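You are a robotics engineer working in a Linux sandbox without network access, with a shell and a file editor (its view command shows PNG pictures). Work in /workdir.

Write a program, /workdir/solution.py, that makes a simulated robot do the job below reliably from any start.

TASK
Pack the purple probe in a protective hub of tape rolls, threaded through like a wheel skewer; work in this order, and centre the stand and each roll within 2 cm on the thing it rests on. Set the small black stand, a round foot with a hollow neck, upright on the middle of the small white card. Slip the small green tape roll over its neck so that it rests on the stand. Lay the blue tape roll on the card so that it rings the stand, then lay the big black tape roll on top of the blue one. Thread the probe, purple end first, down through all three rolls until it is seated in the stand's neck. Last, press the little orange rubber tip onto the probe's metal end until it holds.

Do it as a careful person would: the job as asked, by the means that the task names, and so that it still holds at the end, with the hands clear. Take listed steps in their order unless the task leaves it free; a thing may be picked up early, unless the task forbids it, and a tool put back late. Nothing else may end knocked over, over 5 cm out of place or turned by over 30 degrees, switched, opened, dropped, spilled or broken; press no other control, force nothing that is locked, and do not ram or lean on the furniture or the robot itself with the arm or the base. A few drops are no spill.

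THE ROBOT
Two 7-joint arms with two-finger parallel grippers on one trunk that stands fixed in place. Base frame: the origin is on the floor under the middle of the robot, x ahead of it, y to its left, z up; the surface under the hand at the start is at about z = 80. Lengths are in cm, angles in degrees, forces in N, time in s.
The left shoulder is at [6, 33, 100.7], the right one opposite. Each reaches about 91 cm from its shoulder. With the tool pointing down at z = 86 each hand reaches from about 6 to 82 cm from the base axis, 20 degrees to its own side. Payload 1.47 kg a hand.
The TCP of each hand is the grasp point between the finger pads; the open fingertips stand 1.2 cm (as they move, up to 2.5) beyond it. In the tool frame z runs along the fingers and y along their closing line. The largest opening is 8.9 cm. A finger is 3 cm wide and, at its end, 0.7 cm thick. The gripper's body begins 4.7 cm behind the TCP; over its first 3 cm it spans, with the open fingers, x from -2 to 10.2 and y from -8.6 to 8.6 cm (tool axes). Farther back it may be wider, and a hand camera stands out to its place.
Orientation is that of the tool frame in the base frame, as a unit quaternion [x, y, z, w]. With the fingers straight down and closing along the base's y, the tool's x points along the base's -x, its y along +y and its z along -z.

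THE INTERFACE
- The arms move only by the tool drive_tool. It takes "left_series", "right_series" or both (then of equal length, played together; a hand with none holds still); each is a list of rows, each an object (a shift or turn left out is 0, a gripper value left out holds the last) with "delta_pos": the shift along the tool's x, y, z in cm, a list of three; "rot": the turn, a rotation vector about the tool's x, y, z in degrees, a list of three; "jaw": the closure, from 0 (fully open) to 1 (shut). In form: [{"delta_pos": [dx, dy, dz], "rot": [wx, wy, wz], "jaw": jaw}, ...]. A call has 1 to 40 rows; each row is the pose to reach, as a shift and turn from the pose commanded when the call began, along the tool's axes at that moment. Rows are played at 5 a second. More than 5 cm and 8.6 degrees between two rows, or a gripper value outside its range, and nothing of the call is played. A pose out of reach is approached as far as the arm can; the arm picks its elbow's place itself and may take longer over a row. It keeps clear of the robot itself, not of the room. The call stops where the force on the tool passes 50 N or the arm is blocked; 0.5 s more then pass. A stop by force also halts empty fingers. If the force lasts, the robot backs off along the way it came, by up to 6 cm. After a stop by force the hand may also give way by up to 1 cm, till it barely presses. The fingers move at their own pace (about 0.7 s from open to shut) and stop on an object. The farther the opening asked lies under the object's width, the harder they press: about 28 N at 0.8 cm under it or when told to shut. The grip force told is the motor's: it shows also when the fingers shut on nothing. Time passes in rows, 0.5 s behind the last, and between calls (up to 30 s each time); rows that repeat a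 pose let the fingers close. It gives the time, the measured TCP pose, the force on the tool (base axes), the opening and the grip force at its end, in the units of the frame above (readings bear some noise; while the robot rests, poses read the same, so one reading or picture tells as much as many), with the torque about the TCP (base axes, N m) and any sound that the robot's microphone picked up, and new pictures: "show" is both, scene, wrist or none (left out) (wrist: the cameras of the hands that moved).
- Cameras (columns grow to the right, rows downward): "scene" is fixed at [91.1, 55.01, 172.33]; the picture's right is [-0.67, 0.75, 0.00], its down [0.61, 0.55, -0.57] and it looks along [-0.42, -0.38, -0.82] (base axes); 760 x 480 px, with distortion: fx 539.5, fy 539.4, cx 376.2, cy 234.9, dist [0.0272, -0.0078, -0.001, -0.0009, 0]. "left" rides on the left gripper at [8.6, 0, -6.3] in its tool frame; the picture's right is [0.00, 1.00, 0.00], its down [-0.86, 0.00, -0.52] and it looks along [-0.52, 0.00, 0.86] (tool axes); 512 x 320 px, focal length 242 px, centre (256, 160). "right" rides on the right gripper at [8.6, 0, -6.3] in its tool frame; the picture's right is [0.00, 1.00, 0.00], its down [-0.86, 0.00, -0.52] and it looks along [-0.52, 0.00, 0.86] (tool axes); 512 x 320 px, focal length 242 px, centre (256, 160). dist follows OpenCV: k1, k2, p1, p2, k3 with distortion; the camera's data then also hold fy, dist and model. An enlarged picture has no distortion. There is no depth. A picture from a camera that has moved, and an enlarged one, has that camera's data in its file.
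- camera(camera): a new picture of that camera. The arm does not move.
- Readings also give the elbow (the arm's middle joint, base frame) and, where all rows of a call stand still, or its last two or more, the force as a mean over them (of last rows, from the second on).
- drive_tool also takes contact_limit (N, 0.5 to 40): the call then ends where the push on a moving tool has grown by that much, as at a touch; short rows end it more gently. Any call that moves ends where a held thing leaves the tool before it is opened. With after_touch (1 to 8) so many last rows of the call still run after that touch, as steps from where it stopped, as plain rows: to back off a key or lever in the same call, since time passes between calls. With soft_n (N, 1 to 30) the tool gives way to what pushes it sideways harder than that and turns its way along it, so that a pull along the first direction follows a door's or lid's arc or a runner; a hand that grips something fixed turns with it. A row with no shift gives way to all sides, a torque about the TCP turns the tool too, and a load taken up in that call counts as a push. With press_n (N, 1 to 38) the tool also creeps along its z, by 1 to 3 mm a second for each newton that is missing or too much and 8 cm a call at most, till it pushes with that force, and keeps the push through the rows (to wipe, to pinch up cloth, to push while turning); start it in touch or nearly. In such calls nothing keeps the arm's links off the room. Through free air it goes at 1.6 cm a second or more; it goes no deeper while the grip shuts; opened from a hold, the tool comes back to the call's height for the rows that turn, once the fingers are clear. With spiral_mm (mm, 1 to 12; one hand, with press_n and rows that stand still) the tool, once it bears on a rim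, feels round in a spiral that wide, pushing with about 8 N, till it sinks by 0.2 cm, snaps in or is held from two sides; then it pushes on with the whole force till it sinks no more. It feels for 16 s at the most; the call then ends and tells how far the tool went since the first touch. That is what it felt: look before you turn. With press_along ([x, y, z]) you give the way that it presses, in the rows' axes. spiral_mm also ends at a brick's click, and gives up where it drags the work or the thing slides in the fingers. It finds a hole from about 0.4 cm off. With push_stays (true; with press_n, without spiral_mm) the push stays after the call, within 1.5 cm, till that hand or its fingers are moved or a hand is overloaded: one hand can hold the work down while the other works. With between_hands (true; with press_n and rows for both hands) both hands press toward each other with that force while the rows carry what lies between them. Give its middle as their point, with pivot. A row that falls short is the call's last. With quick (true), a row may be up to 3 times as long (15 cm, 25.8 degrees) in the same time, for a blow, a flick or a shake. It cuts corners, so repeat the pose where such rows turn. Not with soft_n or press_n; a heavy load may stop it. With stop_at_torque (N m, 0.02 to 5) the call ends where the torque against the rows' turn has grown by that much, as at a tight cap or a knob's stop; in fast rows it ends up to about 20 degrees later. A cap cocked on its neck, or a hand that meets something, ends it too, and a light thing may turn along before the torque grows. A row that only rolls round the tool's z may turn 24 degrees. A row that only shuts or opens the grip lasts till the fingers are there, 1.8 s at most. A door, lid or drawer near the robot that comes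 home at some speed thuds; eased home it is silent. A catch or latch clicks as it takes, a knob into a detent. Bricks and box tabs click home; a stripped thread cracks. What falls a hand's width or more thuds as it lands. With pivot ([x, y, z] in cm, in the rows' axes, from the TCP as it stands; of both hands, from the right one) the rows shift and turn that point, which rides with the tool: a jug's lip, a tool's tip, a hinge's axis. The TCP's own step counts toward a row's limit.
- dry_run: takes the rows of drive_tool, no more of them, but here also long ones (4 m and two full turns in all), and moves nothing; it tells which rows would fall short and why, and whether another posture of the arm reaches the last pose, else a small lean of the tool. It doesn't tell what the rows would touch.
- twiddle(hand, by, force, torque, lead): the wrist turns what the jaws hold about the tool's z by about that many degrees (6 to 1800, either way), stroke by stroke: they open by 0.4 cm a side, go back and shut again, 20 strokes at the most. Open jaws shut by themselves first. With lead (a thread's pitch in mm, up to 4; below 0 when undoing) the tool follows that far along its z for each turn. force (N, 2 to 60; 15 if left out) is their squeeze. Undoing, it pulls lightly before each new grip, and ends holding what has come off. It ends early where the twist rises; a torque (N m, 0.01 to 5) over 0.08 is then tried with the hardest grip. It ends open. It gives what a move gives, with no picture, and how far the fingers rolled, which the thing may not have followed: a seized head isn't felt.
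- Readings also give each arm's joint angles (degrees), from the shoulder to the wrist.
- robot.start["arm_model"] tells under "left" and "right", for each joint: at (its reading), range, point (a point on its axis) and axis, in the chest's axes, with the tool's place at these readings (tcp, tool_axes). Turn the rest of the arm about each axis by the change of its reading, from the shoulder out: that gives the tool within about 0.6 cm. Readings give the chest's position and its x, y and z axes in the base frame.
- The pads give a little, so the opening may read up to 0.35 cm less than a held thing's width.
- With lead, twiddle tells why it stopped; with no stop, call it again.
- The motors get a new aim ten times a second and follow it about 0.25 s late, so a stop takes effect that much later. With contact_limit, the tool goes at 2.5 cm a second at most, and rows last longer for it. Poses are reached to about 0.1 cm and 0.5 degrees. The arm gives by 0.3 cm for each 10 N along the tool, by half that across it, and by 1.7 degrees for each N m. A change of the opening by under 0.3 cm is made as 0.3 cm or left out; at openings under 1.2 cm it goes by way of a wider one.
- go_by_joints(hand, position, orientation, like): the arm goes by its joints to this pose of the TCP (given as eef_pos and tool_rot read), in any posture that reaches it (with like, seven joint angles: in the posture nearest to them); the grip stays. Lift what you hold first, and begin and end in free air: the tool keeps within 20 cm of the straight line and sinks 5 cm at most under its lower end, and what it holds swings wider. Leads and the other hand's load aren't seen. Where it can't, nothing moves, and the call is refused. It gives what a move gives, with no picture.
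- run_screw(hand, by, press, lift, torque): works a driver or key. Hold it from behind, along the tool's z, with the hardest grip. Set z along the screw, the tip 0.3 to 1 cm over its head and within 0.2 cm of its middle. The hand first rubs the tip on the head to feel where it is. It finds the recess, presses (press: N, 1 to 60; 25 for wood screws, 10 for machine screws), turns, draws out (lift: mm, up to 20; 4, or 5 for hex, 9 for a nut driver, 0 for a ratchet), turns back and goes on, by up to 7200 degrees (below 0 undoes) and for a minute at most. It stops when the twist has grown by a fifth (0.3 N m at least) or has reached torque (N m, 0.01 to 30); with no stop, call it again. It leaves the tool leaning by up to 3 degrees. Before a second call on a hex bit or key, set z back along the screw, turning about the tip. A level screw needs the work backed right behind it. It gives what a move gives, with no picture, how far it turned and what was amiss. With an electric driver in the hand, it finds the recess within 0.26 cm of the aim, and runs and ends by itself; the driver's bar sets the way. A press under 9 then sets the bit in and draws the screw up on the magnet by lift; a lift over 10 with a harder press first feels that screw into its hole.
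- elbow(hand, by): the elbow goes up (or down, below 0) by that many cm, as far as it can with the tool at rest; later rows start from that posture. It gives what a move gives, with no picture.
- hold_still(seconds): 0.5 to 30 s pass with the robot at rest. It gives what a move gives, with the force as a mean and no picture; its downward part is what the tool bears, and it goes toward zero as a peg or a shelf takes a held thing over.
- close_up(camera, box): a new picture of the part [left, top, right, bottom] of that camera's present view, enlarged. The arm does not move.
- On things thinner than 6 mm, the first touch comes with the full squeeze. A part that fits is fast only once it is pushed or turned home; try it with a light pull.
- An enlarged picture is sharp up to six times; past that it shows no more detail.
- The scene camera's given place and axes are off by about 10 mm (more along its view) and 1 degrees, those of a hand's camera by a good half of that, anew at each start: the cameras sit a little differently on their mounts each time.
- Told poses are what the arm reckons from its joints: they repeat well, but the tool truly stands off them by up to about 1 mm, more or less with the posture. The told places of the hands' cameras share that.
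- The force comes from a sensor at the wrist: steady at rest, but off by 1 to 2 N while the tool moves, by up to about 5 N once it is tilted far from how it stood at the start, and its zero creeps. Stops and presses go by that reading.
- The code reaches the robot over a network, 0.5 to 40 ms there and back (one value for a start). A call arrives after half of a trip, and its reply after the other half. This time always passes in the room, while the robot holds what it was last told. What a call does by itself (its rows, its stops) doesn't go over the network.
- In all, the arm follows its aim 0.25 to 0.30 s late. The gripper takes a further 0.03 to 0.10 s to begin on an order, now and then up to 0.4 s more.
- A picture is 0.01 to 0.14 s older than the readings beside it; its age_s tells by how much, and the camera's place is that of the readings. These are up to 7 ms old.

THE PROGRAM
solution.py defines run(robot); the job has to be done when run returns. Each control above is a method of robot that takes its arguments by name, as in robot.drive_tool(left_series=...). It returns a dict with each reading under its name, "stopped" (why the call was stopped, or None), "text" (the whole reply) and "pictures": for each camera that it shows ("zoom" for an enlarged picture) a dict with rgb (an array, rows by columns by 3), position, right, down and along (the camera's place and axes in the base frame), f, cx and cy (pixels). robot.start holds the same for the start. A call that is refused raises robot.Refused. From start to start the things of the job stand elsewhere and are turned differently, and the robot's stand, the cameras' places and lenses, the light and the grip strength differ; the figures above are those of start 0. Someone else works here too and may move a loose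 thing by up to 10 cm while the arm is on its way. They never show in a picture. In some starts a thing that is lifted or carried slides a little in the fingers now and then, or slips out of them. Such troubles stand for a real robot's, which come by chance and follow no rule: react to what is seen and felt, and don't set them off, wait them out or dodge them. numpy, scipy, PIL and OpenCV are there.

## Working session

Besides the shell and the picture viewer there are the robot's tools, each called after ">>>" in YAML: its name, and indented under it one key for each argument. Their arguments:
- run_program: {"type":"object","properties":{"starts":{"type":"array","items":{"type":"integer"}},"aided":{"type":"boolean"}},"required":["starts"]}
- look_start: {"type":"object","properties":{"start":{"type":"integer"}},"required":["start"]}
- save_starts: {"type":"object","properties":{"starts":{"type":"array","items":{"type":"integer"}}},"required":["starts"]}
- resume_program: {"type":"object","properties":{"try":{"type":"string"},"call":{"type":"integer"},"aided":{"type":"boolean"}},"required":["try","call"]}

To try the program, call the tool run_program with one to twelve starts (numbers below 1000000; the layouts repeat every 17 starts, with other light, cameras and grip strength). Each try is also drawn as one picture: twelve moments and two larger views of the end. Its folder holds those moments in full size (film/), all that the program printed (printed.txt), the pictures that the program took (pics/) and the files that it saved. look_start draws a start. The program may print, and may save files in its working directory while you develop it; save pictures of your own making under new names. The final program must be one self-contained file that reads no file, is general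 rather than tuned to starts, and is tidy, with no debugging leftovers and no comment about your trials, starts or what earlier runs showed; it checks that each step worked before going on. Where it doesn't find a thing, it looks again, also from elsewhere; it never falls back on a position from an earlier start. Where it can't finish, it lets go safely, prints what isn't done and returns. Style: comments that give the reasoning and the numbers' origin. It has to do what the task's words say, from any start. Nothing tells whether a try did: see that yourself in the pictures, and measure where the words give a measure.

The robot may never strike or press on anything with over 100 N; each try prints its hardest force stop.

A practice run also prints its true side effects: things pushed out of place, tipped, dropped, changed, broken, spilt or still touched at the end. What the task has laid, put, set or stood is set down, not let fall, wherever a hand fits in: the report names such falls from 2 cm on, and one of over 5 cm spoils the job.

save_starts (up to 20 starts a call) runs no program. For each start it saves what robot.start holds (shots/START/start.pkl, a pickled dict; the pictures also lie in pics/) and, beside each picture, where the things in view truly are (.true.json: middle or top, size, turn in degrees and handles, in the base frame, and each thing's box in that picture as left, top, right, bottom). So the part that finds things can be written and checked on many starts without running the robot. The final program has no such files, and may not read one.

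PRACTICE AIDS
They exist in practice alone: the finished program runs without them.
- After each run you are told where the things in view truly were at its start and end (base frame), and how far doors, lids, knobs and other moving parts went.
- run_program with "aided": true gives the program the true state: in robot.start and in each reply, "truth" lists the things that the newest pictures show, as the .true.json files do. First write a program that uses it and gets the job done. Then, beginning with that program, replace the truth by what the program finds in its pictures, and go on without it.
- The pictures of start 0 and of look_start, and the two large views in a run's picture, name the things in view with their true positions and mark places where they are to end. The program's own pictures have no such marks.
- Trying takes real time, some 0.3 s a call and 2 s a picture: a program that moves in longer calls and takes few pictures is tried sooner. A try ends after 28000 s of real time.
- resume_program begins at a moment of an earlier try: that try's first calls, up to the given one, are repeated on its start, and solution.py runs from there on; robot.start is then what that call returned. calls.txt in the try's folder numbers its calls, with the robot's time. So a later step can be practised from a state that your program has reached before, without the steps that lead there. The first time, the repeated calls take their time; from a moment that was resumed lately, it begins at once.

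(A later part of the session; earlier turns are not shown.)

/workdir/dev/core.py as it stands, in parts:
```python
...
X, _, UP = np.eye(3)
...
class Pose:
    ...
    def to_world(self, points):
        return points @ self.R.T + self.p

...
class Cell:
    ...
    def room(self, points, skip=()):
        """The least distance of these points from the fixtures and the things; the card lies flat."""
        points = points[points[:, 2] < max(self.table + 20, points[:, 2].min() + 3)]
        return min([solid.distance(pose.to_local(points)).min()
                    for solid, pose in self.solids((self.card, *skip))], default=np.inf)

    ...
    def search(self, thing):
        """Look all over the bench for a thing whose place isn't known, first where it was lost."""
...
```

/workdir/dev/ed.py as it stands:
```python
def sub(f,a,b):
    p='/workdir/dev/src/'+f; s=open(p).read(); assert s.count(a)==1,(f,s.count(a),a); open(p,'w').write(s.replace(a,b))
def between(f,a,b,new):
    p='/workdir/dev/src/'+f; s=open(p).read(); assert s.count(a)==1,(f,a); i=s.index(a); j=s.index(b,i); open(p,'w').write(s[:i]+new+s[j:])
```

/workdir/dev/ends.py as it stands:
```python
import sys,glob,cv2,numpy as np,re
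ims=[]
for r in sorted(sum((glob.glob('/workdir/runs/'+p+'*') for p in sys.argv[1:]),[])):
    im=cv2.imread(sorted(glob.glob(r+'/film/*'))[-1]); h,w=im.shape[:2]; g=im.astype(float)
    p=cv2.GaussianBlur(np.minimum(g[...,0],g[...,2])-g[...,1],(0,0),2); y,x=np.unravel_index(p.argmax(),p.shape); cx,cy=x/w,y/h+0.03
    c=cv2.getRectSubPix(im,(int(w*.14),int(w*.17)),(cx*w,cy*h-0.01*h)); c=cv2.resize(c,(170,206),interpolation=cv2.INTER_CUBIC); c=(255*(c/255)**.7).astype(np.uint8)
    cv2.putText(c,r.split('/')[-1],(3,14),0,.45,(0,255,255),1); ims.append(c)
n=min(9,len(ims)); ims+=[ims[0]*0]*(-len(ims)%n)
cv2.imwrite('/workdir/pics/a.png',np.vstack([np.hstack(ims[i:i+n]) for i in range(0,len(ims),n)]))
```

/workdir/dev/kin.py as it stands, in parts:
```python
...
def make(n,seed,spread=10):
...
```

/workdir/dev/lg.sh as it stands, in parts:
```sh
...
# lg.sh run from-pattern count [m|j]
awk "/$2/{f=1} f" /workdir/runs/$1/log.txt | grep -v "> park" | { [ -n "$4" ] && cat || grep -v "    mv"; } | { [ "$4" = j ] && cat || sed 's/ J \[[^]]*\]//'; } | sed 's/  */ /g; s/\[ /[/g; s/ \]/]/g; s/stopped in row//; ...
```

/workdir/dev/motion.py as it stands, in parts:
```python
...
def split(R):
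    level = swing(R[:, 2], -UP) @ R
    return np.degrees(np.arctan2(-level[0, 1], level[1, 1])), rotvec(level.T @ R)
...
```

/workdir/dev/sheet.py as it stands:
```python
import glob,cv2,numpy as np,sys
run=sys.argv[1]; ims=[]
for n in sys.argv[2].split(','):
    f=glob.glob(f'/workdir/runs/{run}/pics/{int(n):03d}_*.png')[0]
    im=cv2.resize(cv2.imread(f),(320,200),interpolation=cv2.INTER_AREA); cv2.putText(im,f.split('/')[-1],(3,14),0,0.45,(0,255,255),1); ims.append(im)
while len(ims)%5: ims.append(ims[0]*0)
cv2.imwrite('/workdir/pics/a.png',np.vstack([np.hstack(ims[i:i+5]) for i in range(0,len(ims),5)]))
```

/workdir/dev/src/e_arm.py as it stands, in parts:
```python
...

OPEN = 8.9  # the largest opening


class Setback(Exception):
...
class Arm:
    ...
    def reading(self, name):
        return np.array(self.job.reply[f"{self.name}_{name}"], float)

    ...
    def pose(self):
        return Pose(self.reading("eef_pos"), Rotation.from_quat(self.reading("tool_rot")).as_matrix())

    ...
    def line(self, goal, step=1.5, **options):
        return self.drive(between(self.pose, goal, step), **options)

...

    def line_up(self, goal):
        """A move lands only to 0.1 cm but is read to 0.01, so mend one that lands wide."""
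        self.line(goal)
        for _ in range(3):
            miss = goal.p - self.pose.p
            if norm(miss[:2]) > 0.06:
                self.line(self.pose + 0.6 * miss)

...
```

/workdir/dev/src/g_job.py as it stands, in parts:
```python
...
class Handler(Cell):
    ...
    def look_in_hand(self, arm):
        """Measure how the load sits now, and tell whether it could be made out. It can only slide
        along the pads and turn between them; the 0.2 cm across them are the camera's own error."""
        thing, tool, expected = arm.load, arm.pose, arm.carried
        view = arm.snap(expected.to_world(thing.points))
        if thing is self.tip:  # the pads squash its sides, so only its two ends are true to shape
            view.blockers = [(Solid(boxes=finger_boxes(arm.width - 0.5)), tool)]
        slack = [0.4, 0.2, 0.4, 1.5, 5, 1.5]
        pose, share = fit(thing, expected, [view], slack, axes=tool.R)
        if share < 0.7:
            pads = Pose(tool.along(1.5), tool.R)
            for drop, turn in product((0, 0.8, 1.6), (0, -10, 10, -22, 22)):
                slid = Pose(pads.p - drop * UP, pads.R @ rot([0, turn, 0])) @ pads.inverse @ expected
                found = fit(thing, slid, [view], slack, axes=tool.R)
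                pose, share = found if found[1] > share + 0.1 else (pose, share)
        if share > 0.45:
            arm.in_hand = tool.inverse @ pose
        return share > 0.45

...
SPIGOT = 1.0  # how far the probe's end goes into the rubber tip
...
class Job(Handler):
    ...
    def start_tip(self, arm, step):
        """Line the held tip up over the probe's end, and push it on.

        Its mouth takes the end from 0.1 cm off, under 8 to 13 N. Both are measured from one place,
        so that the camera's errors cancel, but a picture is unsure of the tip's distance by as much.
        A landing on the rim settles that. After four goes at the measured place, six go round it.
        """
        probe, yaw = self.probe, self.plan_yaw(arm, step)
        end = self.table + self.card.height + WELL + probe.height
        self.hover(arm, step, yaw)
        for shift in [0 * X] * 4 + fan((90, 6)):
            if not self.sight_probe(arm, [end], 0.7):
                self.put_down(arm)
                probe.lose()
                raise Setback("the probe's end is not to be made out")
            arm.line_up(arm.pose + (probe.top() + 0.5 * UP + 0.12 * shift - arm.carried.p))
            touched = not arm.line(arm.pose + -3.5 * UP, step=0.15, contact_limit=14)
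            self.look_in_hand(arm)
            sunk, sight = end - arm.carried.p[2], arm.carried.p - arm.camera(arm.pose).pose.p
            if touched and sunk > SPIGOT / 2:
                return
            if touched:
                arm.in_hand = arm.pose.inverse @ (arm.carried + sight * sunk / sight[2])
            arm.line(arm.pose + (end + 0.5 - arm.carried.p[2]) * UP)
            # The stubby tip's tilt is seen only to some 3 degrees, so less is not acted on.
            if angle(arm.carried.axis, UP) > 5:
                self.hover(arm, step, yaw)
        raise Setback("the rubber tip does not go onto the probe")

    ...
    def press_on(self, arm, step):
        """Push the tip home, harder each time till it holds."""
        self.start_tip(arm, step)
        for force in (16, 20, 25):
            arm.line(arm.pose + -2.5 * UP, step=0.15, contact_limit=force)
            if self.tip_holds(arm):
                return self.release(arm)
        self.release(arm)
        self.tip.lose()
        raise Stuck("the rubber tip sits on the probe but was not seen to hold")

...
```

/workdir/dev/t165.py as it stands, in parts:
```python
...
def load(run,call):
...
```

```bash
cd /workdir; awk '/> pick rubber/{f=1} f' runs/050_start183/log.txt | sed 's/  */ /g; s/; the commanded.*//' | cut -c1-190 | head -120; python3 dev/ends.py 050
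```

```text
 302.8 c157 > pick rubber tip 
 302.8 c157 > plan_grasp rubber tip 
 302.8 c157 grasp right [ 63.12 -12.05 82.77] -183.3882872818611 [-0. 0. 0.] 1.45 3.5 cpu 3.7
 309.0 c158 mv l 8 [ 56.07 4.62 105.98] w 3.2 F [ 3.8 0.8 -1.4] J [-37 59 74 81 18 81 -96] 
 311.8 c159 mv l 0 [ 29.95 48.02 107.97] w 3.2 F [ 0.1 -0.1 0.3] J [ -31 -38 -1 132 -1 86 -102] 
 317.8 c160 mv r 23 [ 63.05 -12.14 91.19] w 2.88 F [-0.7 0.4 0.1] J [ -7 34 37 86 -21 67 36] 
 318.9 c161 mv r 2 [ 63.05 -12.14 91.19] w 3.48 F [-0.6 0.5 -0.1] J [ -7 34 37 86 -21 67 36] 
 318.9 c162 fit v59 confirm rubber tip q 1.00 [ 62.87 -12.11 81.05] tilt 0.0 moved [-0.24 -0.05 -0. ] 
 318.9 c162 fit v59 confirm rubber tip q 1.00 [ 62.79 -12.1 80.9 ] tilt 0.8 moved [-0.33 -0.05 -0.16] 
 322.4 c163 mv r 6 contact=5 [ 62.86 -12.11 85.36] w 3.48 F [-0.8 0.1 -0.2] J [ -7 38 34 90 -23 60 38] 
 322.4 c164 fit v60 confirm rubber tip q 1.00 [ 62.9 -12.09 81.04] tilt 0.0 moved [ 0.02 0.01 -0. ] 
 322.4 c164 fit v60 confirm rubber tip q 1.00 [ 62.77 -12.08 80.9 ] tilt 2.5 moved [-0.1 0.02 -0.15] 
 322.4 c164 > grab right rubber tip 
 325.7 c165 mv r 13 contact=5 [ 62.94 -12.08 82.83] w 3.48 F [-0.8 0.2 0.2] J [ -6 40 33 91 -25 57 38] 
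 327.0 c166 mv r 2 [ 62.94 -12.08 82.83] w 1.6 F [-0.8 0.2 0.1] J [ -6 40 33 91 -25 57 38] 
 328.6 c167 mv r 5 [ 62.92 -12.08 83.84] w 1.6 F [-0.4 0.3 0.1] J [ -6 39 33 91 -24 58 38] 
 328.6 c167 -> True
 328.6 c167 > press_on right 
 328.6 c167 > plan_yaw right 
 328.6 c167 -> 180
 332.1 c168 mv r 14 [53.03 -5.04 98.69] w 1.6 F [-0.5 0. 0.3] J [ -6 18 43 96 -13 71 40] 
 332.1 c169 fit v61 look_in_hand rubber tip q 1.00 [52.95 -5.12 96.96] tilt 0.1 moved [-0.05 -0.08 0.06] 
 332.1 c170 fit v62 sight_probe probe q 0.93 [52.95 -4.9 87.27] tilt 0.0 moved [-0.07 0.08 -0. ] 
 332.1 c170 fit v62 sight_probe probe q 0.93 [52.95 -4.9 87.27] tilt 0.0 moved [-0.07 0.08 -0. ] 
 333.9 c171 mv r 4 [53.05 -4.81 96.99] w 1.6 F [-0.6 0.4 0.1] J [ -6 19 43 97 -14 69 40] 
 338.2 c172 mv r 26 contact=14 [53.15 -4.68 95.37] w 1.6 F [-0.5 0.3 -0.3] J [ -5 20 42 99 -15 66 41] stopped in row 19 (right hand): TOUCH
 338.2 c173 fit v63 look_in_hand rubber tip q 1.00 [53.02 -4.74 93.72] tilt 0.3 moved [-0.05 0.01 0.07] 
 342.6 c174 mv r 19 contact=16 [53.22 -4.64 93.88] w 1.56 F [-0.9 -1. 13.8] J [ -5 21 41 101 -16 64 42] 
 342.6 c174 > tip_holds right
 342.6 c175 fit v64 sight_probe probe q 0.82 [53.07 -4.8 87.27] tilt 0.0 moved [ 0.13 0.09 -0. ] 
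 342.6 c175 fit v64 sight_probe probe q 0.82 [53.07 -4.8 87.27] tilt 0.0 moved [ 0.13 0.09 -0. ] 
 344.6 c176 mv r 5 [53.07 -4.73 93.88] w 1.56 F [-0.1 -0.3 5.6] J [ -5 21 41 101 -15 64 41] 
 344.6 c177 fit v65 sight_probe probe q 0.86 [52.96 -4.85 87.28] tilt 0.1 moved [-0.11 -0.04 0.01] 
 344.6 c177 fit v65 sight_probe probe q 0.86 [52.96 -4.85 87.28] tilt 0.1 moved [-0.11 -0.04 0.01] 
 344.6 c177 fit v65 sight_probe probe q 0.86 [52.96 -4.85 87.28] tilt 0.1 moved [-0.11 -0.04 0.01] 
 344.6 c177 fit v65 sight_probe probe q 0.86 [52.96 -4.85 87.28] tilt 0.1 moved [-0.11 -0.04 0.01] 
 346.4 c178 mv r 4 contact=3.0 [53.12 -4.68 93.89] w 1.56 F [-0.9 -0.3 0.6] J [ -5 21 41 100 -15 64 41] stopped in row 2 (right hand): TOUCH
 346.4 c178 -> False
 350.7 c179 mv r 19 contact=20 [53.52 -4.55 92.54] w 1.52 F [-1.2 -1.4 17.7] J [ -4 22 40 102 -17 62 42] 
 350.7 c179 > tip_holds right
 350.7 c180 fit v66 sight_probe probe q 0.35 [53.11 -4.73 87.27] tilt 0.0 moved [0.04 0.08 0. ] 
 350.7 c180 fit v66 sight_probe probe q 0.39 [53.11 -4.72 87.27] tilt 0.0 moved [0.04 0.08 0. ] 
 352.7 c181 mv r 5 [53.44 -4.61 92.55] w 1.52 F [-0.2 -0.5 10.5] J [ -4 22 40 102 -16 62 42] 
 352.7 c182 fit v67 sight_probe probe q 0.47 [53.07 -4.79 87.27] tilt 0.0 moved [0. 0.01 0. ] 
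 352.7 c182 fit v67 sight_probe probe q 0.47 [53.07 -4.79 87.27] tilt 0.0 moved [0. 0.01 0. ] 
 352.7 c182 fit v67 sight_probe probe q 0.47 [53.07 -4.79 87.28] tilt 0.0 moved [0. 0.01 0. ] 
 352.7 c182 fit v67 sight_probe probe q 0.47 [53.07 -4.79 87.28] tilt 0.0 moved [0. 0.01 0. ] 
 354.6 c183 mv r 4 contact=3.0 [53.49 -4.62 92.56] w 1.52 F [-0.8 0. 1.5] J [ -4 22 40 102 -16 62 42] stopped in row 3 (right hand): TOUCH
 354.6 c183 -> False
 357.8 c184 mv r 19 contact=25 [53.75 -4.45 92.55] w 1.52 F [-1.9 -0.9 1.6] J [ -3 22 40 101 -17 61 42] stopped in row 14 (right hand): TOUCH
 357.8 c184 > tip_holds right
 357.8 c185 fit v68 sight_probe probe q 0.29 [53.04 -4.62 87.27] tilt 0.0 moved [-0.03 0.18 0. ] 
 357.8 c185 fit v68 sight_probe probe q 0.30 [53.04 -4.63 87.27] tilt 0.0 moved [-0.03 0.18 0. ] 
 359.7 c186 mv r 5 [53.77 -4.48 92.98] w 1.48 F [-1.1 -0.3 -0.4] J [ -3 22 40 101 -17 62 42] 
 359.7 c187 fit v69 sight_probe probe q 0.08 [53.07 -4.79 87.27] tilt 0.0 moved [0. 0.01 0. ] 
 359.7 c187 fit v69 sight_probe probe q 0.07 [53.07 -4.79 87.27] tilt 0.0 moved [0. 0.01 0. ] 
 359.7 c187 fit v69 sight_probe probe q 0.12 [53.07 -4.79 87.7 ] tilt 0.0 moved [ 0. 0.02 -0. ] 
 359.7 c187 fit v69 sight_probe probe q 0.13 [53.07 -4.79 87.7 ] tilt 0.0 moved [ 0. 0.02 -0. ] 
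 361.7 c188 mv r 5 contact=3.0 [53.79 -4.41 92.57] w 1.48 F [-0.7 -0.5 0.2] J [ -3 22 40 101 -17 61 42] stopped in row 4 (right hand): TOUCH
 361.7 c188 -> False
 361.7 c188 > release right
 362.9 c189 mv r 2 [53.79 -4.41 92.57] w 3.08 F [-0.3 0.3 0.2] J [ -3 22 40 101 -17 61 42] 
 365.2 c190 mv r 9 [ 53.54 -4.44 101.53] w 3.08 F [-0.7 0.4 0.4] J [ -3 18 40 91 -13 74 40] 
 365.2 c190 < press_on RAISED Stuck('the rubber tip sits on the probe but was not seen to hold')
 366.6 c191 mv r 4 [ 53.5 -4.43 106.02] w 3.08 F [-0.7 0.4 0.3] J [ -2 18 40 84 -12 81 39] 
 370.0 c192 mv r 0 [ 29.96 -47.99 108.02] w 3.08 F [-0.5 -0.1 0.2] J [ -30 -38 -1 132 -1 86 -101] 
```

View /workdir/pics/a.png

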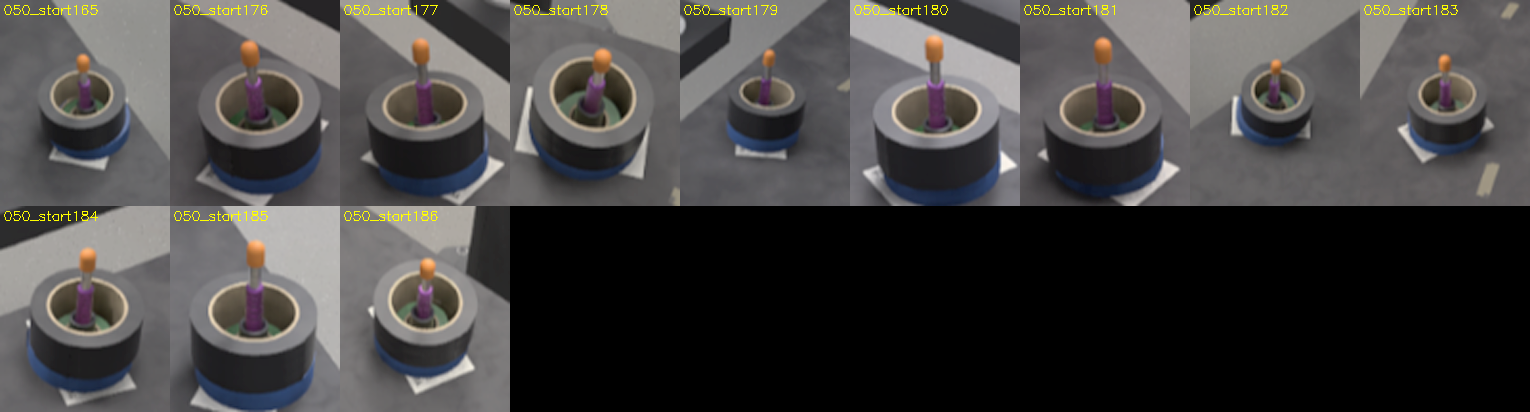

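```bash
cd /workdir; python3 - <<'EOF'
import glob,re
rows=[]
for f in sorted(glob.glob('runs/04[0-9]*/log.txt')+glob.glob('runs/05*/log.txt')+glob.glob('runs/03[5-9]*/log.txt')):
    out=[];prev=None
    for l in open(f):
        m=re.search(r'mv (.) \d+ (?:contact=(\S+))? *\[(.*?)\] w (\S+) F \[(.*?)\]',l)
        if m:
            z=float(m[3].split()[2]); 
            if m[2] in('14','16','20','25'): out.append('%s:%+.2f%s F%.0f'%(m[2],z-prev,'' if 'TOUCH' in l else '!',float(m[5].split()[2])))
            prev=z
    rows.append((f[5:17],out))
for f,o in rows:
    if len(o)!=2 or any('!' in x for x in o) or (o and abs(float(o[-1].split(':')[1].split()[0]))>0.08): print(f,' '.join(o))
print(len(rows))
EOF
python3 dev/sheet.py 050_start183 62,63,64,65,66,68,69
```

```text
035_start117 
036_start117 
037_start117 
038_start117 20:-0.46 F2 20:-0.54 F2 20:-0.64 F1 20:-0.57 F2 20:-0.61 F2 20:-0.66 F1 20:-1.54 F1
039_start117 20:-0.45 F1 20:-0.59 F2 20:-0.48 F1 20:-0.52 F1 20:-1.75 F1
040_start117 20:-0.62 F2 20:-0.60 F2 20:-1.56 F1
041_start117 
042_start117 
043_start117 14:-0.45 F2 14:-0.54 F1 14:-1.55 F1 16:-0.02 F1
044_start118 14:-0.54 F1 14:-1.54 F0 16:-0.02 F1
044_start125 14:-0.62 F0 14:-0.49 F1 14:-0.46 F1 14:-1.36 F1 16:-0.16 F1
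046_start134 14:-0.42 F1 14:-1.54 F-1 16:-0.01 F0
046_start142 14:-0.61 F2 14:-1.55 F-1 16:-0.07 F-1
046_start146 14:-0.57 F1 14:-0.49 F0 14:-1.39 F1 16:-0.12 F0
046_start147 14:-0.58 F2 14:-1.49 F0 16:-0.03 F1
046_start148 14:-0.52 F1 14:-0.59 F1 14:-0.55 F1 14:-1.50 F0 16:+0.00 F0
050_start180 14:-0.48 F1 14:-1.44 F-1 16:-0.04 F0
050_start183 14:-1.62 F-0 16:-1.49! F14 20:-1.35! F18 25:-0.01 F2
050_start185 14:-0.48 F1 14:-1.53 F0 16:-0.01 F1
46Traceback (most recent call last):
  File "/workdir/dev/sheet.py", line 4, in <module>
    f=glob.glob(f'/workdir/runs/{run}/pics/{int(n):03d}_*.png')[0]
      ~~~~~~~~~~~~~~~~~~~~~~~~~~~~~~~~~~~~~~~~~~~~~~~~~~~~~~~~~^^^
IndexError: list index out of range
```

View /workdir/pics/a.png

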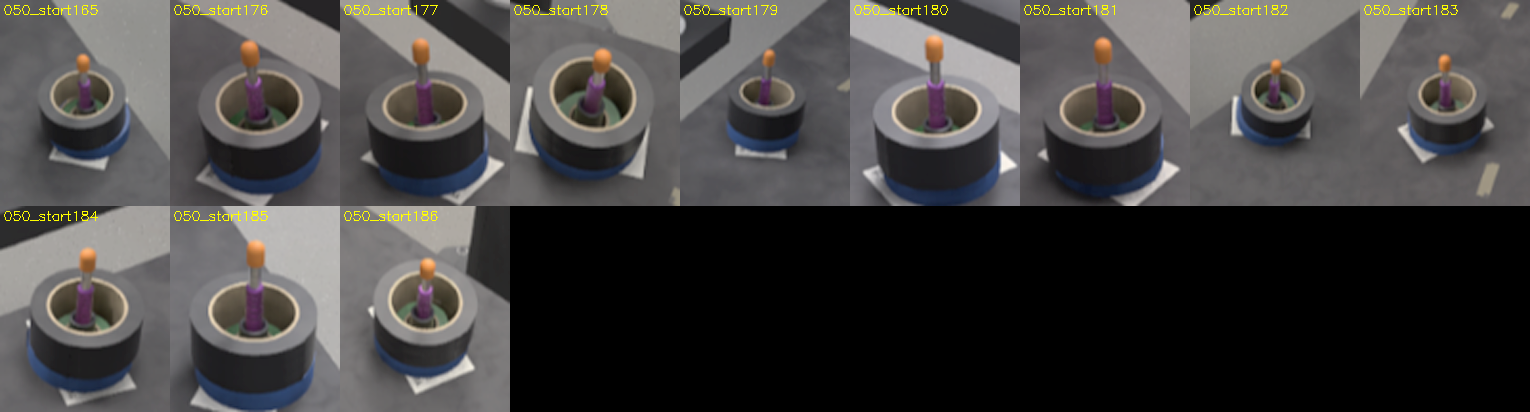

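```bash
cd /workdir; cat dev/sheet.py; ls runs/050_start183/pics | grep png | tail -9; python3 dev/sheet.py 050_start183 170,173,175,177,180,185
```

```text
import glob,cv2,numpy as np,sys
run=sys.argv[1]; ims=[]
for n in sys.argv[2].split(','):
    f=glob.glob(f'/workdir/runs/{run}/pics/{int(n):03d}_*.png')[0]
    im=cv2.resize(cv2.imread(f),(320,200),interpolation=cv2.INTER_AREA); cv2.putText(im,f.split('/')[-1],(3,14),0,0.45,(0,255,255),1); ims.append(im)
while len(ims)%5: ims.append(ims[0]*0)
cv2.imwrite('/workdir/pics/a.png',np.vstack([np.hstack(ims[i:i+5]) for i in range(0,len(ims),5)]))
203_zoom.png
204_zoom.png
207_zoom.png
209_zoom.png
212_zoom.png
215_zoom.png
217_zoom.png
220_zoom.png
222_zoom.pngTraceback (most recent call last):
  File "/workdir/dev/sheet.py", line 4, in <module>
    f=glob.glob(f'/workdir/runs/{run}/pics/{int(n):03d}_*.png')[0]
      ~~~~~~~~~~~~~~~~~~~~~~~~~~~~~~~~~~~~~~~~~~~~~~~~~~~~~~~~~^^^
IndexError: list index out of range
```

View /workdir/pics/a.png

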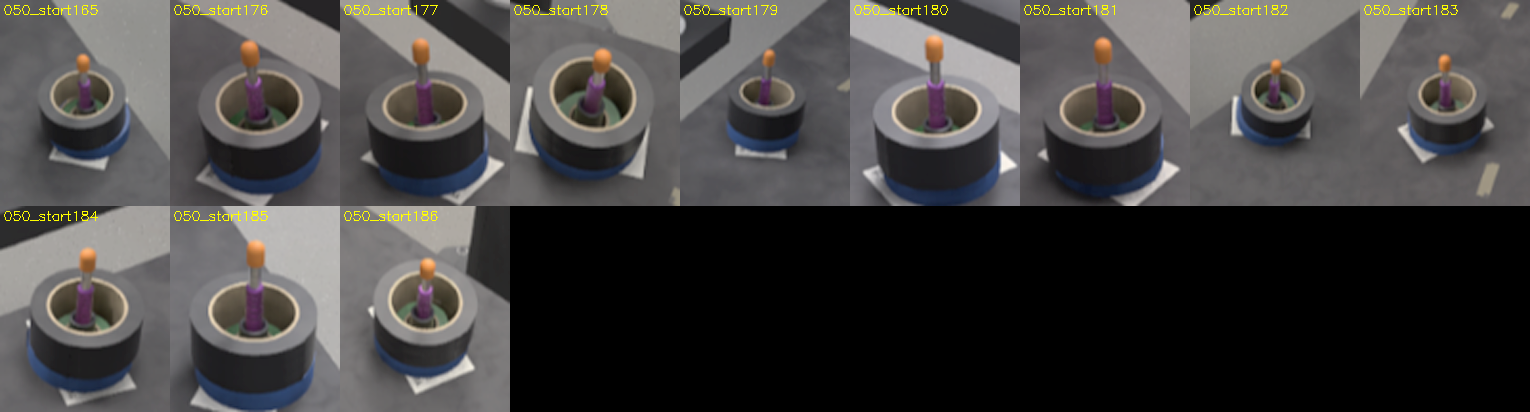

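```bash
cd /workdir; python3 dev/sheet.py 050_start183 203,204,207,209,212,215,217,220,222
```

```text
(no output)
```

View /workdir/pics/a.png

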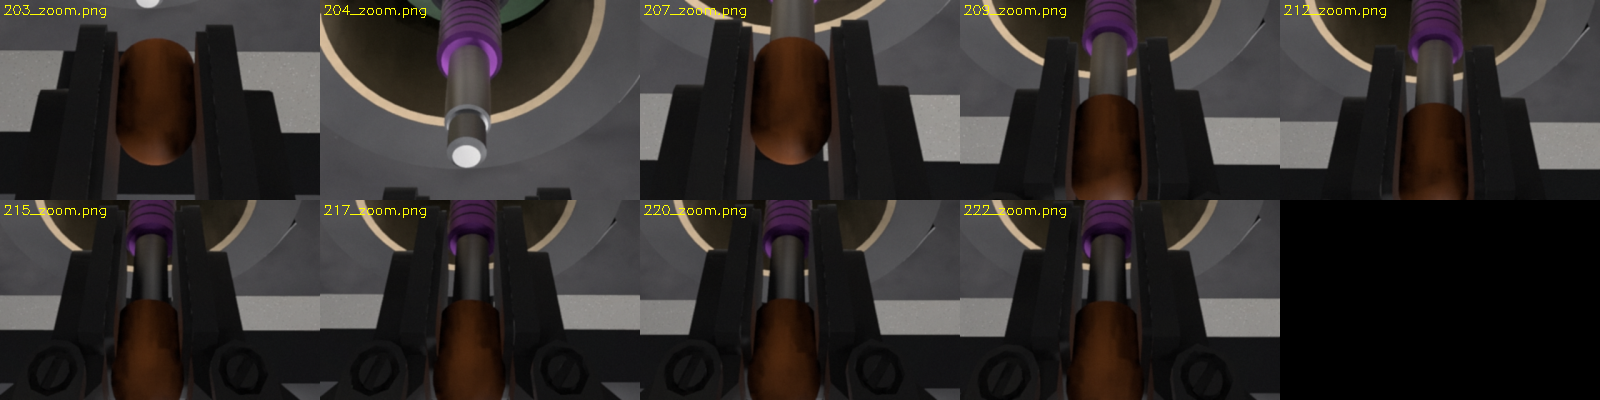

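```bash
cd /workdir; python3 - <<'EOF'
import glob,re,pickle,os
res={}
for d in sorted(glob.glob('runs/0*')):
    if not os.path.exists(d+'/log.txt'): continue
    g=None
    for s in sorted(glob.glob(d+'/state_c*.pkl')):
        try: st=pickle.load(open(s,'rb'))
        except Exception: continue
        for a,n in zip(st['arms'],('left','right')):
            if a[1]=='rubber tip': g=st['reply'][n+'_grip_force'],n,st['reply'][n+'_width']
    if not g: continue
    out=[];prev=None
    for l in open(d+'/log.txt'):
        m=re.search(r'mv (.) \d+ (?:contact=(\S+))? *\[(.*?)\] w (\S+) F \[(.*?)\]',l)
        if m:
            z=float(m[3].split()[2])
            if m[2] and float(m[2])>=10: out.append('%s:%+.2f%s'%(m[2],z-prev,'' if 'TOUCH' in l else '!F%.0f'%float(m[5].split()[2])))
            prev=z
    res[d[5:]]=(g,out)
for k,(g,o) in sorted(res.items(),key=lambda x:x[1][0][0]): print(k,g,' '.join(o[-4:]))
EOF
```

```text
021_start16 (19.4, 'right', 1.6) 11:-1.44 16:-0.23
023_start16 (19.4, 'right', 1.6) 
016_start16 (19.6, 'right', 1.6) 11:-1.57 16:-0.14
044_start124 (19.8, 'right', 1.64) 14:-1.57 16:-0.02
022_start20 (20.8, 'right', 1.57) 11:-0.39 12:-0.04 11:-0.52 16:-1.02
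031_start116 (21.0, 'right', 1.55) 11:-0.62 11:-1.33 16:-0.14
050_start183 (21.0, 'right', 1.6) 14:-1.62 16:-1.49!F14 20:-1.35!F18 25:-0.01
044_start126 (21.4, 'right', 1.57) 14:-1.49 16:-0.03
044_start128 (22.4, 'right', 1.53) 14:-1.52 16:-0.04
027_start11 (22.5, 'right', 1.59) 
044_start118 (22.5, 'right', 1.58) 14:-0.54 14:-1.54 16:-0.02
021_start11 (22.8, 'right', 1.51) 11:-1.44 16:-0.12 20:-0.16
031_start110 (22.8, 'left', 1.6) 11:-1.32 16:-0.14
014_start2 (23.2, 'right', 1.56) 
021_start2 (23.2, 'left', 1.56) 15:-0.12 11:-0.46 12:-0.87 16:-0.14
031_start111 (23.6, 'right', 1.55) 11:-0.63 11:-1.40 16:-0.13
031_start115 (23.6, 'left', 1.51) 11:-0.49 11:-0.44 11:-1.40 16:-0.16
022_start17 (24.0, 'right', 1.52) 11:-0.65 12:-1.05 16:-0.01
050_start185 (24.1, 'right', 1.56) 14:-0.48 14:-1.53 16:-0.01
033_start115 (24.3, 'right', 1.6) 11:-0.55 11:-0.70 11:-1.41 16:-0.02
020_start9 (25.1, 'right', 1.58) 11:-1.54 16:-0.25
031_start113 (25.1, 'right', 1.51) 11:-1.32 16:-0.16
022_start24 (25.4, 'right', 1.56) 11:-0.71 11:-1.28 16:-0.11
031_start114 (26.2, 'right', 1.55) 11:-0.67 11:-1.47 16:-0.13
033_start114 (26.3, 'left', 1.55) 11:-1.46 16:-0.15
024_start104 (26.6, 'left', 1.56) 11:-1.52 16:-0.17
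015_start6 (27.2, 'right', 1.61) 11:-1.68 16:-0.03
050_start179 (27.2, 'right', 1.55) 14:-1.50 16:+0.01
025_start6 (27.3, 'right', 1.56) 11:-1.54 16:-0.01
031_start117 (27.3, 'left', 1.51) 11:-0.47 11:-0.51 11:-1.44 16:-0.11
044_start122 (27.3, 'right', 1.55) 14:-1.49 16:+0.01
016_start4 (27.4, 'right', 1.55) 11:-0.30 11:-1.43 16:-0.14
046_start140 (27.4, 'right', 1.55) 14:-1.53 16:-0.02
046_start143 (27.4, 'right', 1.53) 14:-1.52 16:-0.02
046_start144 (27.4, 'left', 1.57) 14:-1.47 16:+0.00
046_start150 (27.4, 'right', 1.56) 14:-1.49 16:-0.03
015_start0 (27.5, 'right', 1.56) 11:-1.16 16:-0.12
018_start3 (27.5, 'right', 1.52) 11:-1.42 16:-0.11
021_start14 (27.5, 'right', 1.56) 11:-1.48 16:-0.15
023_start3 (27.5, 'right', 1.56) 
030_start8 (27.5, 'left', 1.53) 11:-0.54 11:-0.55 11:-1.39 16:-0.16
033_start13 (27.5, 'right', 1.57) 11:-1.52 16:-0.14
034_start117 (27.5, 'right', 1.56) 11:-0.52 11:-1.31 16:-0.17 20:-0.18
050_start178 (27.5, 'left', 1.6) 14:-1.46 16:+0.00
015_start4 (27.6, 'right', 1.58) 11:-0.12 11:-0.46
018_start1 (27.6, 'right', 1.6) 11:-0.65 11:-0.52 11:-1.37 16:-0.12
018_start15 (27.6, 'right', 1.55) 11:-0.49 11:-0.61 11:-1.38 16:-0.14
020_start0 (27.6, 'left', 1.56) 11:-0.70 11:-0.47 11:-1.38 16:-0.16
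020_start5 (27.6, 'right', 1.56) 11:-0.70 11:-0.50 11:-1.37 16:-0.14
021_start10 (27.6, 'right', 1.56) 11:-1.39 16:-0.13
022_start26 (27.6, 'right', 1.57) 11:-0.64 11:-0.46 12:-0.91 16:-0.11
022_start29 (27.6, 'right', 1.56) 
024_start101 (27.6, 'right', 1.61) 11:-0.64 11:-0.43 11:-1.47 16:-0.01
033_start117 (27.6, 'left', 1.56) 11:-0.52 11:-0.49 11:-0.51 11:-0.40
041_start117 (27.6, 'left', 1.56) 
043_start117 (27.6, 'left', 1.56) 14:-0.45 14:-0.54 14:-1.55 16:-0.02
044_start123 (27.6, 'right', 1.56) 14:-1.56 16:-0.01
046_start151 (27.6, 'right', 1.56) 14:-1.53 16:-0.02
049_start165 (27.6, 'right', 1.56) 14:-1.51 16:-0.01
050_start176 (27.6, 'right', 1.61) 14:-1.54 16:+0.00
015_start10 (27.7, 'right', 1.56) 11:-1.10 16:-0.17
015_start5 (27.7, 'right', 1.56) 11:-1.05 16:-0.15
023_start29 (27.7, 'left', 1.56) 11:-0.64 11:-1.35 16:-0.12
024_start106 (27.7, 'right', 1.56) 11:-1.47 16:-0.12
024_start109 (27.7, 'right', 1.56) 11:-0.57 11:-0.51 11:-1.35 16:-0.12
025_start12 (27.7, 'right', 1.57) 11:-0.59 11:-1.36 16:-0.10
030_start0 (27.7, 'left', 1.51) 11:-0.63 11:-1.35 16:-0.16
031_start112 (27.7, 'right', 1.52) 11:-0.67 11:-1.35 16:-0.14
033_start15 (27.7, 'right', 1.55) 11:-1.62 16:-0.01
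046_start134 (27.7, 'right', 1.56) 14:-0.42 14:-1.54 16:-0.01
046_start149 (27.7, 'right', 1.58) 14:-1.48 16:-0.03
050_start184 (27.7, 'right', 1.56) 14:-1.51 16:-0.02
033_start109 (27.8, 'right', 1.56) 11:-0.60 11:-1.36 16:-0.11
046_start142 (27.8, 'right', 1.6) 14:-0.61 14:-1.55 16:-0.07
046_start146 (27.8, 'left', 1.52) 14:-0.57 14:-0.49 14:-1.39 16:-0.12
026_start4 (27.9, 'right', 1.58) 11:-1.28 16:-0.12
044_start119 (27.9, 'right', 1.56) 14:-1.50 16:-0.02
044_start125 (27.9, 'right', 1.61) 14:-0.49 14:-0.46 14:-1.36 16:-0.16
050_start177 (27.9, 'right', 1.53) 14:-1.59 16:-0.01
023_start8 (28.0, 'left', 1.56) 
024_start102 (28.0, 'left', 1.51) 11:-1.31 16:-0.11
024_start103 (28.0, 'right', 1.61) 11:-1.46 16:-0.11
027_start0 (28.0, 'right', 1.56) 
044_start120 (28.0, 'right', 1.6) 14:-1.55 16:-0.03
044_start121 (28.0, 'left', 1.57) 14:-1.52 16:-0.07
050_start180 (28.0, 'right', 1.55) 14:-0.48 14:-1.44 16:-0.04
015_start1 (28.1, 'right', 1.6) 11:-0.14 11:-0.13 11:-0.12 11:-0.15
016_start15 (28.1, 'right', 1.52) 
022_start22 (28.1, 'right', 1.53) 11:-0.40 12:-0.01 11:-1.42 16:-0.15
024_start107 (28.1, 'right', 1.57) 11:-0.60 11:-0.60 11:-1.36 16:-0.11
027_start10 (28.1, 'right', 1.53) 11:-1.30 16:-0.16
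027_start5 (28.1, 'left', 1.52) 11:-1.48 16:-0.11
044_start127 (28.1, 'left', 1.56) 14:-1.50 16:-0.05
046_start147 (28.1, 'right', 1.55) 14:-0.58 14:-1.49 16:-0.03
050_start165 (28.1, 'right', 1.56) 14:-1.54 16:-0.01
050_start181 (28.1, 'right', 1.52) 14:-1.47 16:-0.05
050_start186 (28.1, 'right', 1.59) 14:-1.48 16:-0.04
016_start3 (28.2, 'right', 1.56) 11:-1.42 16:-0.14
018_start12 (28.2, 'right', 1.51) 11:-1.45 16:-0.12 20:-0.06
018_start8 (28.2, 'left', 1.6) 11:-0.51 11:-1.43 16:-0.12
023_start14 (28.2, 'right', 1.56) 
024_start105 (28.2, 'right', 1.52) 11:-1.39 16:-0.14
046_start148 (28.2, 'right', 1.53) 14:-0.59 14:-0.55 14:-1.50 16:+0.00
050_start182 (28.2, 'right', 1.56) 14:-1.47 16:-0.05
016_start12 (28.3, 'right', 1.57) 11:-0.44 11:-0.48 11:-1.36 16:-0.15
022_start21 (28.3, 'right', 1.55) 11:-0.46 12:-0.01 11:-0.52 16:-1.03
023_start1 (28.3, 'right', 1.56) 11:-0.40 11:-1.51 16:-0.10
024_start108 (28.3, 'right', 1.59) 11:-1.41 16:-0.15
044_start129 (28.3, 'left', 1.55) 14:-1.57 16:-0.01
022_start13 (28.4, 'right', 1.6) 11:-0.43 12:-0.87 16:-0.17
046_start145 (28.4, 'right', 1.56) 14:-1.52 16:+0.00
```

```bash
cd /workdir/dev; python3 - <<'EOF'
from ed import *
sub('e_arm.py','''OPEN = 8.9  # the largest opening
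''','''OPEN = 8.9  # the largest opening
GIVE = 0.065  # how far the arm falls short of its aim for each newton that it pushes down with
''')
sub('e_arm.py','''    def line_up(self''','''    def push(self, depth, force):
        """Push the load down by up to that depth with up to that force. Tells whether it met something.
        A stop by force takes the push off; if the load slides in the fingers instead, that is done here."""
        idle = self.reading("force")[2]
        if not self.line(self.pose + -(depth + GIVE * force) * UP, step=0.15, contact_limit=force):
            return True
        left_over = self.reading("force")[2] - idle
        self.line(self.pose + GIVE * max(left_over, 0) * UP, step=0.25)
        return left_over > force / 2

    def line_up(self''')
sub('g_job.py','''        A landing on the rim settles that. After four goes at the measured place, six go round it.
''','''        A landing on the rim settles that. After four goes at the measured place, six go round it.
        The pads hold the rubber against two thirds of their squeeze, so the push stays under that.
''')
sub('g_job.py','''            touched = not arm.line(arm.pose + -3.5 * UP, step=0.15, contact_limit=14)
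''','''            touched = arm.push(SPIGOT + 1, min(14, 0.57 * float(arm.reading("grip_force"))))
''')
sub('g_job.py','''            arm.line(arm.pose + -2.5 * UP, step=0.15, contact_limit=force)
''','''            arm.push(SPIGOT / 2, force)
''')
sub('g_job.py','product((0, 0.8, 1.6), (0, -10, 10, -22, 22))','product((0, 0.8, 1.6, -1.2), (0, -10, 10, -22, 22))')
EOF
cd ..; python3 dev/build.py; cat > dev/t_tmp.py <<'EOF'
from kin import *
job=make(0,14); t=job.tip; print(t.pose.p,t.pose.p-job.knob,job.room(t.pose.to_world(t.points),[t]),[(x.name,x.pose.p) for x in job.things])
EOF
cd dev; python3 t_tmp.py; python3 build.py hook.py; grep -n "press_on" ../runs/050_start183/log.txt | head -1; ls ../runs/050_start183/state*; cat x_res.py | head -30
```

```text
[63. -2. 80.] [-11.2 -36.7   0. ] 9.16080619384454 [('card', array([61.5,  0.1, 80. ])), ('stand', array([69.8,  9.5, 80. ])), ('green roll', array([49.7, 24.5, 80. ])), ('blue roll', array([60.2, 51.9, 80. ])), ('black roll', array([ 44.6, -42.4,  80. ])), ('probe', array([ 52. , -10. ,  80.8])), ('rubber tip', array([63., -2., 80.]))]
270: 328.6 c167 > press_on right 
../runs/050_start183/state_c046.pkl
../runs/050_start183/state_c063.pkl
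../runs/050_start183/state_c071.pkl
../runs/050_start183/state_c079.pkl
../runs/050_start183/state_c088.pkl
../runs/050_start183/state_c096.pkl
../runs/050_start183/state_c105.pkl
../runs/050_start183/state_c115.pkl
../runs/050_start183/state_c138.pkl
../runs/050_start183/state_c148.pkl
../runs/050_start183/state_c157.pkl
../runs/050_start183/state_c167.pkl
def run(robot):
    job=resumed(robot,'033_start117',268)
    job.survey=lambda: None
    try:
        arm=job.left
        with suppress(Setback): job.press_on(arm,job.steps[-1]); print(job.confirm(arm,job.tip,job.tip.pose))
        job.work()
    finally:
        job.let_go(); _pickle.dump(_S['fits'],open('fits.pkl','wb')); _log.close()
```

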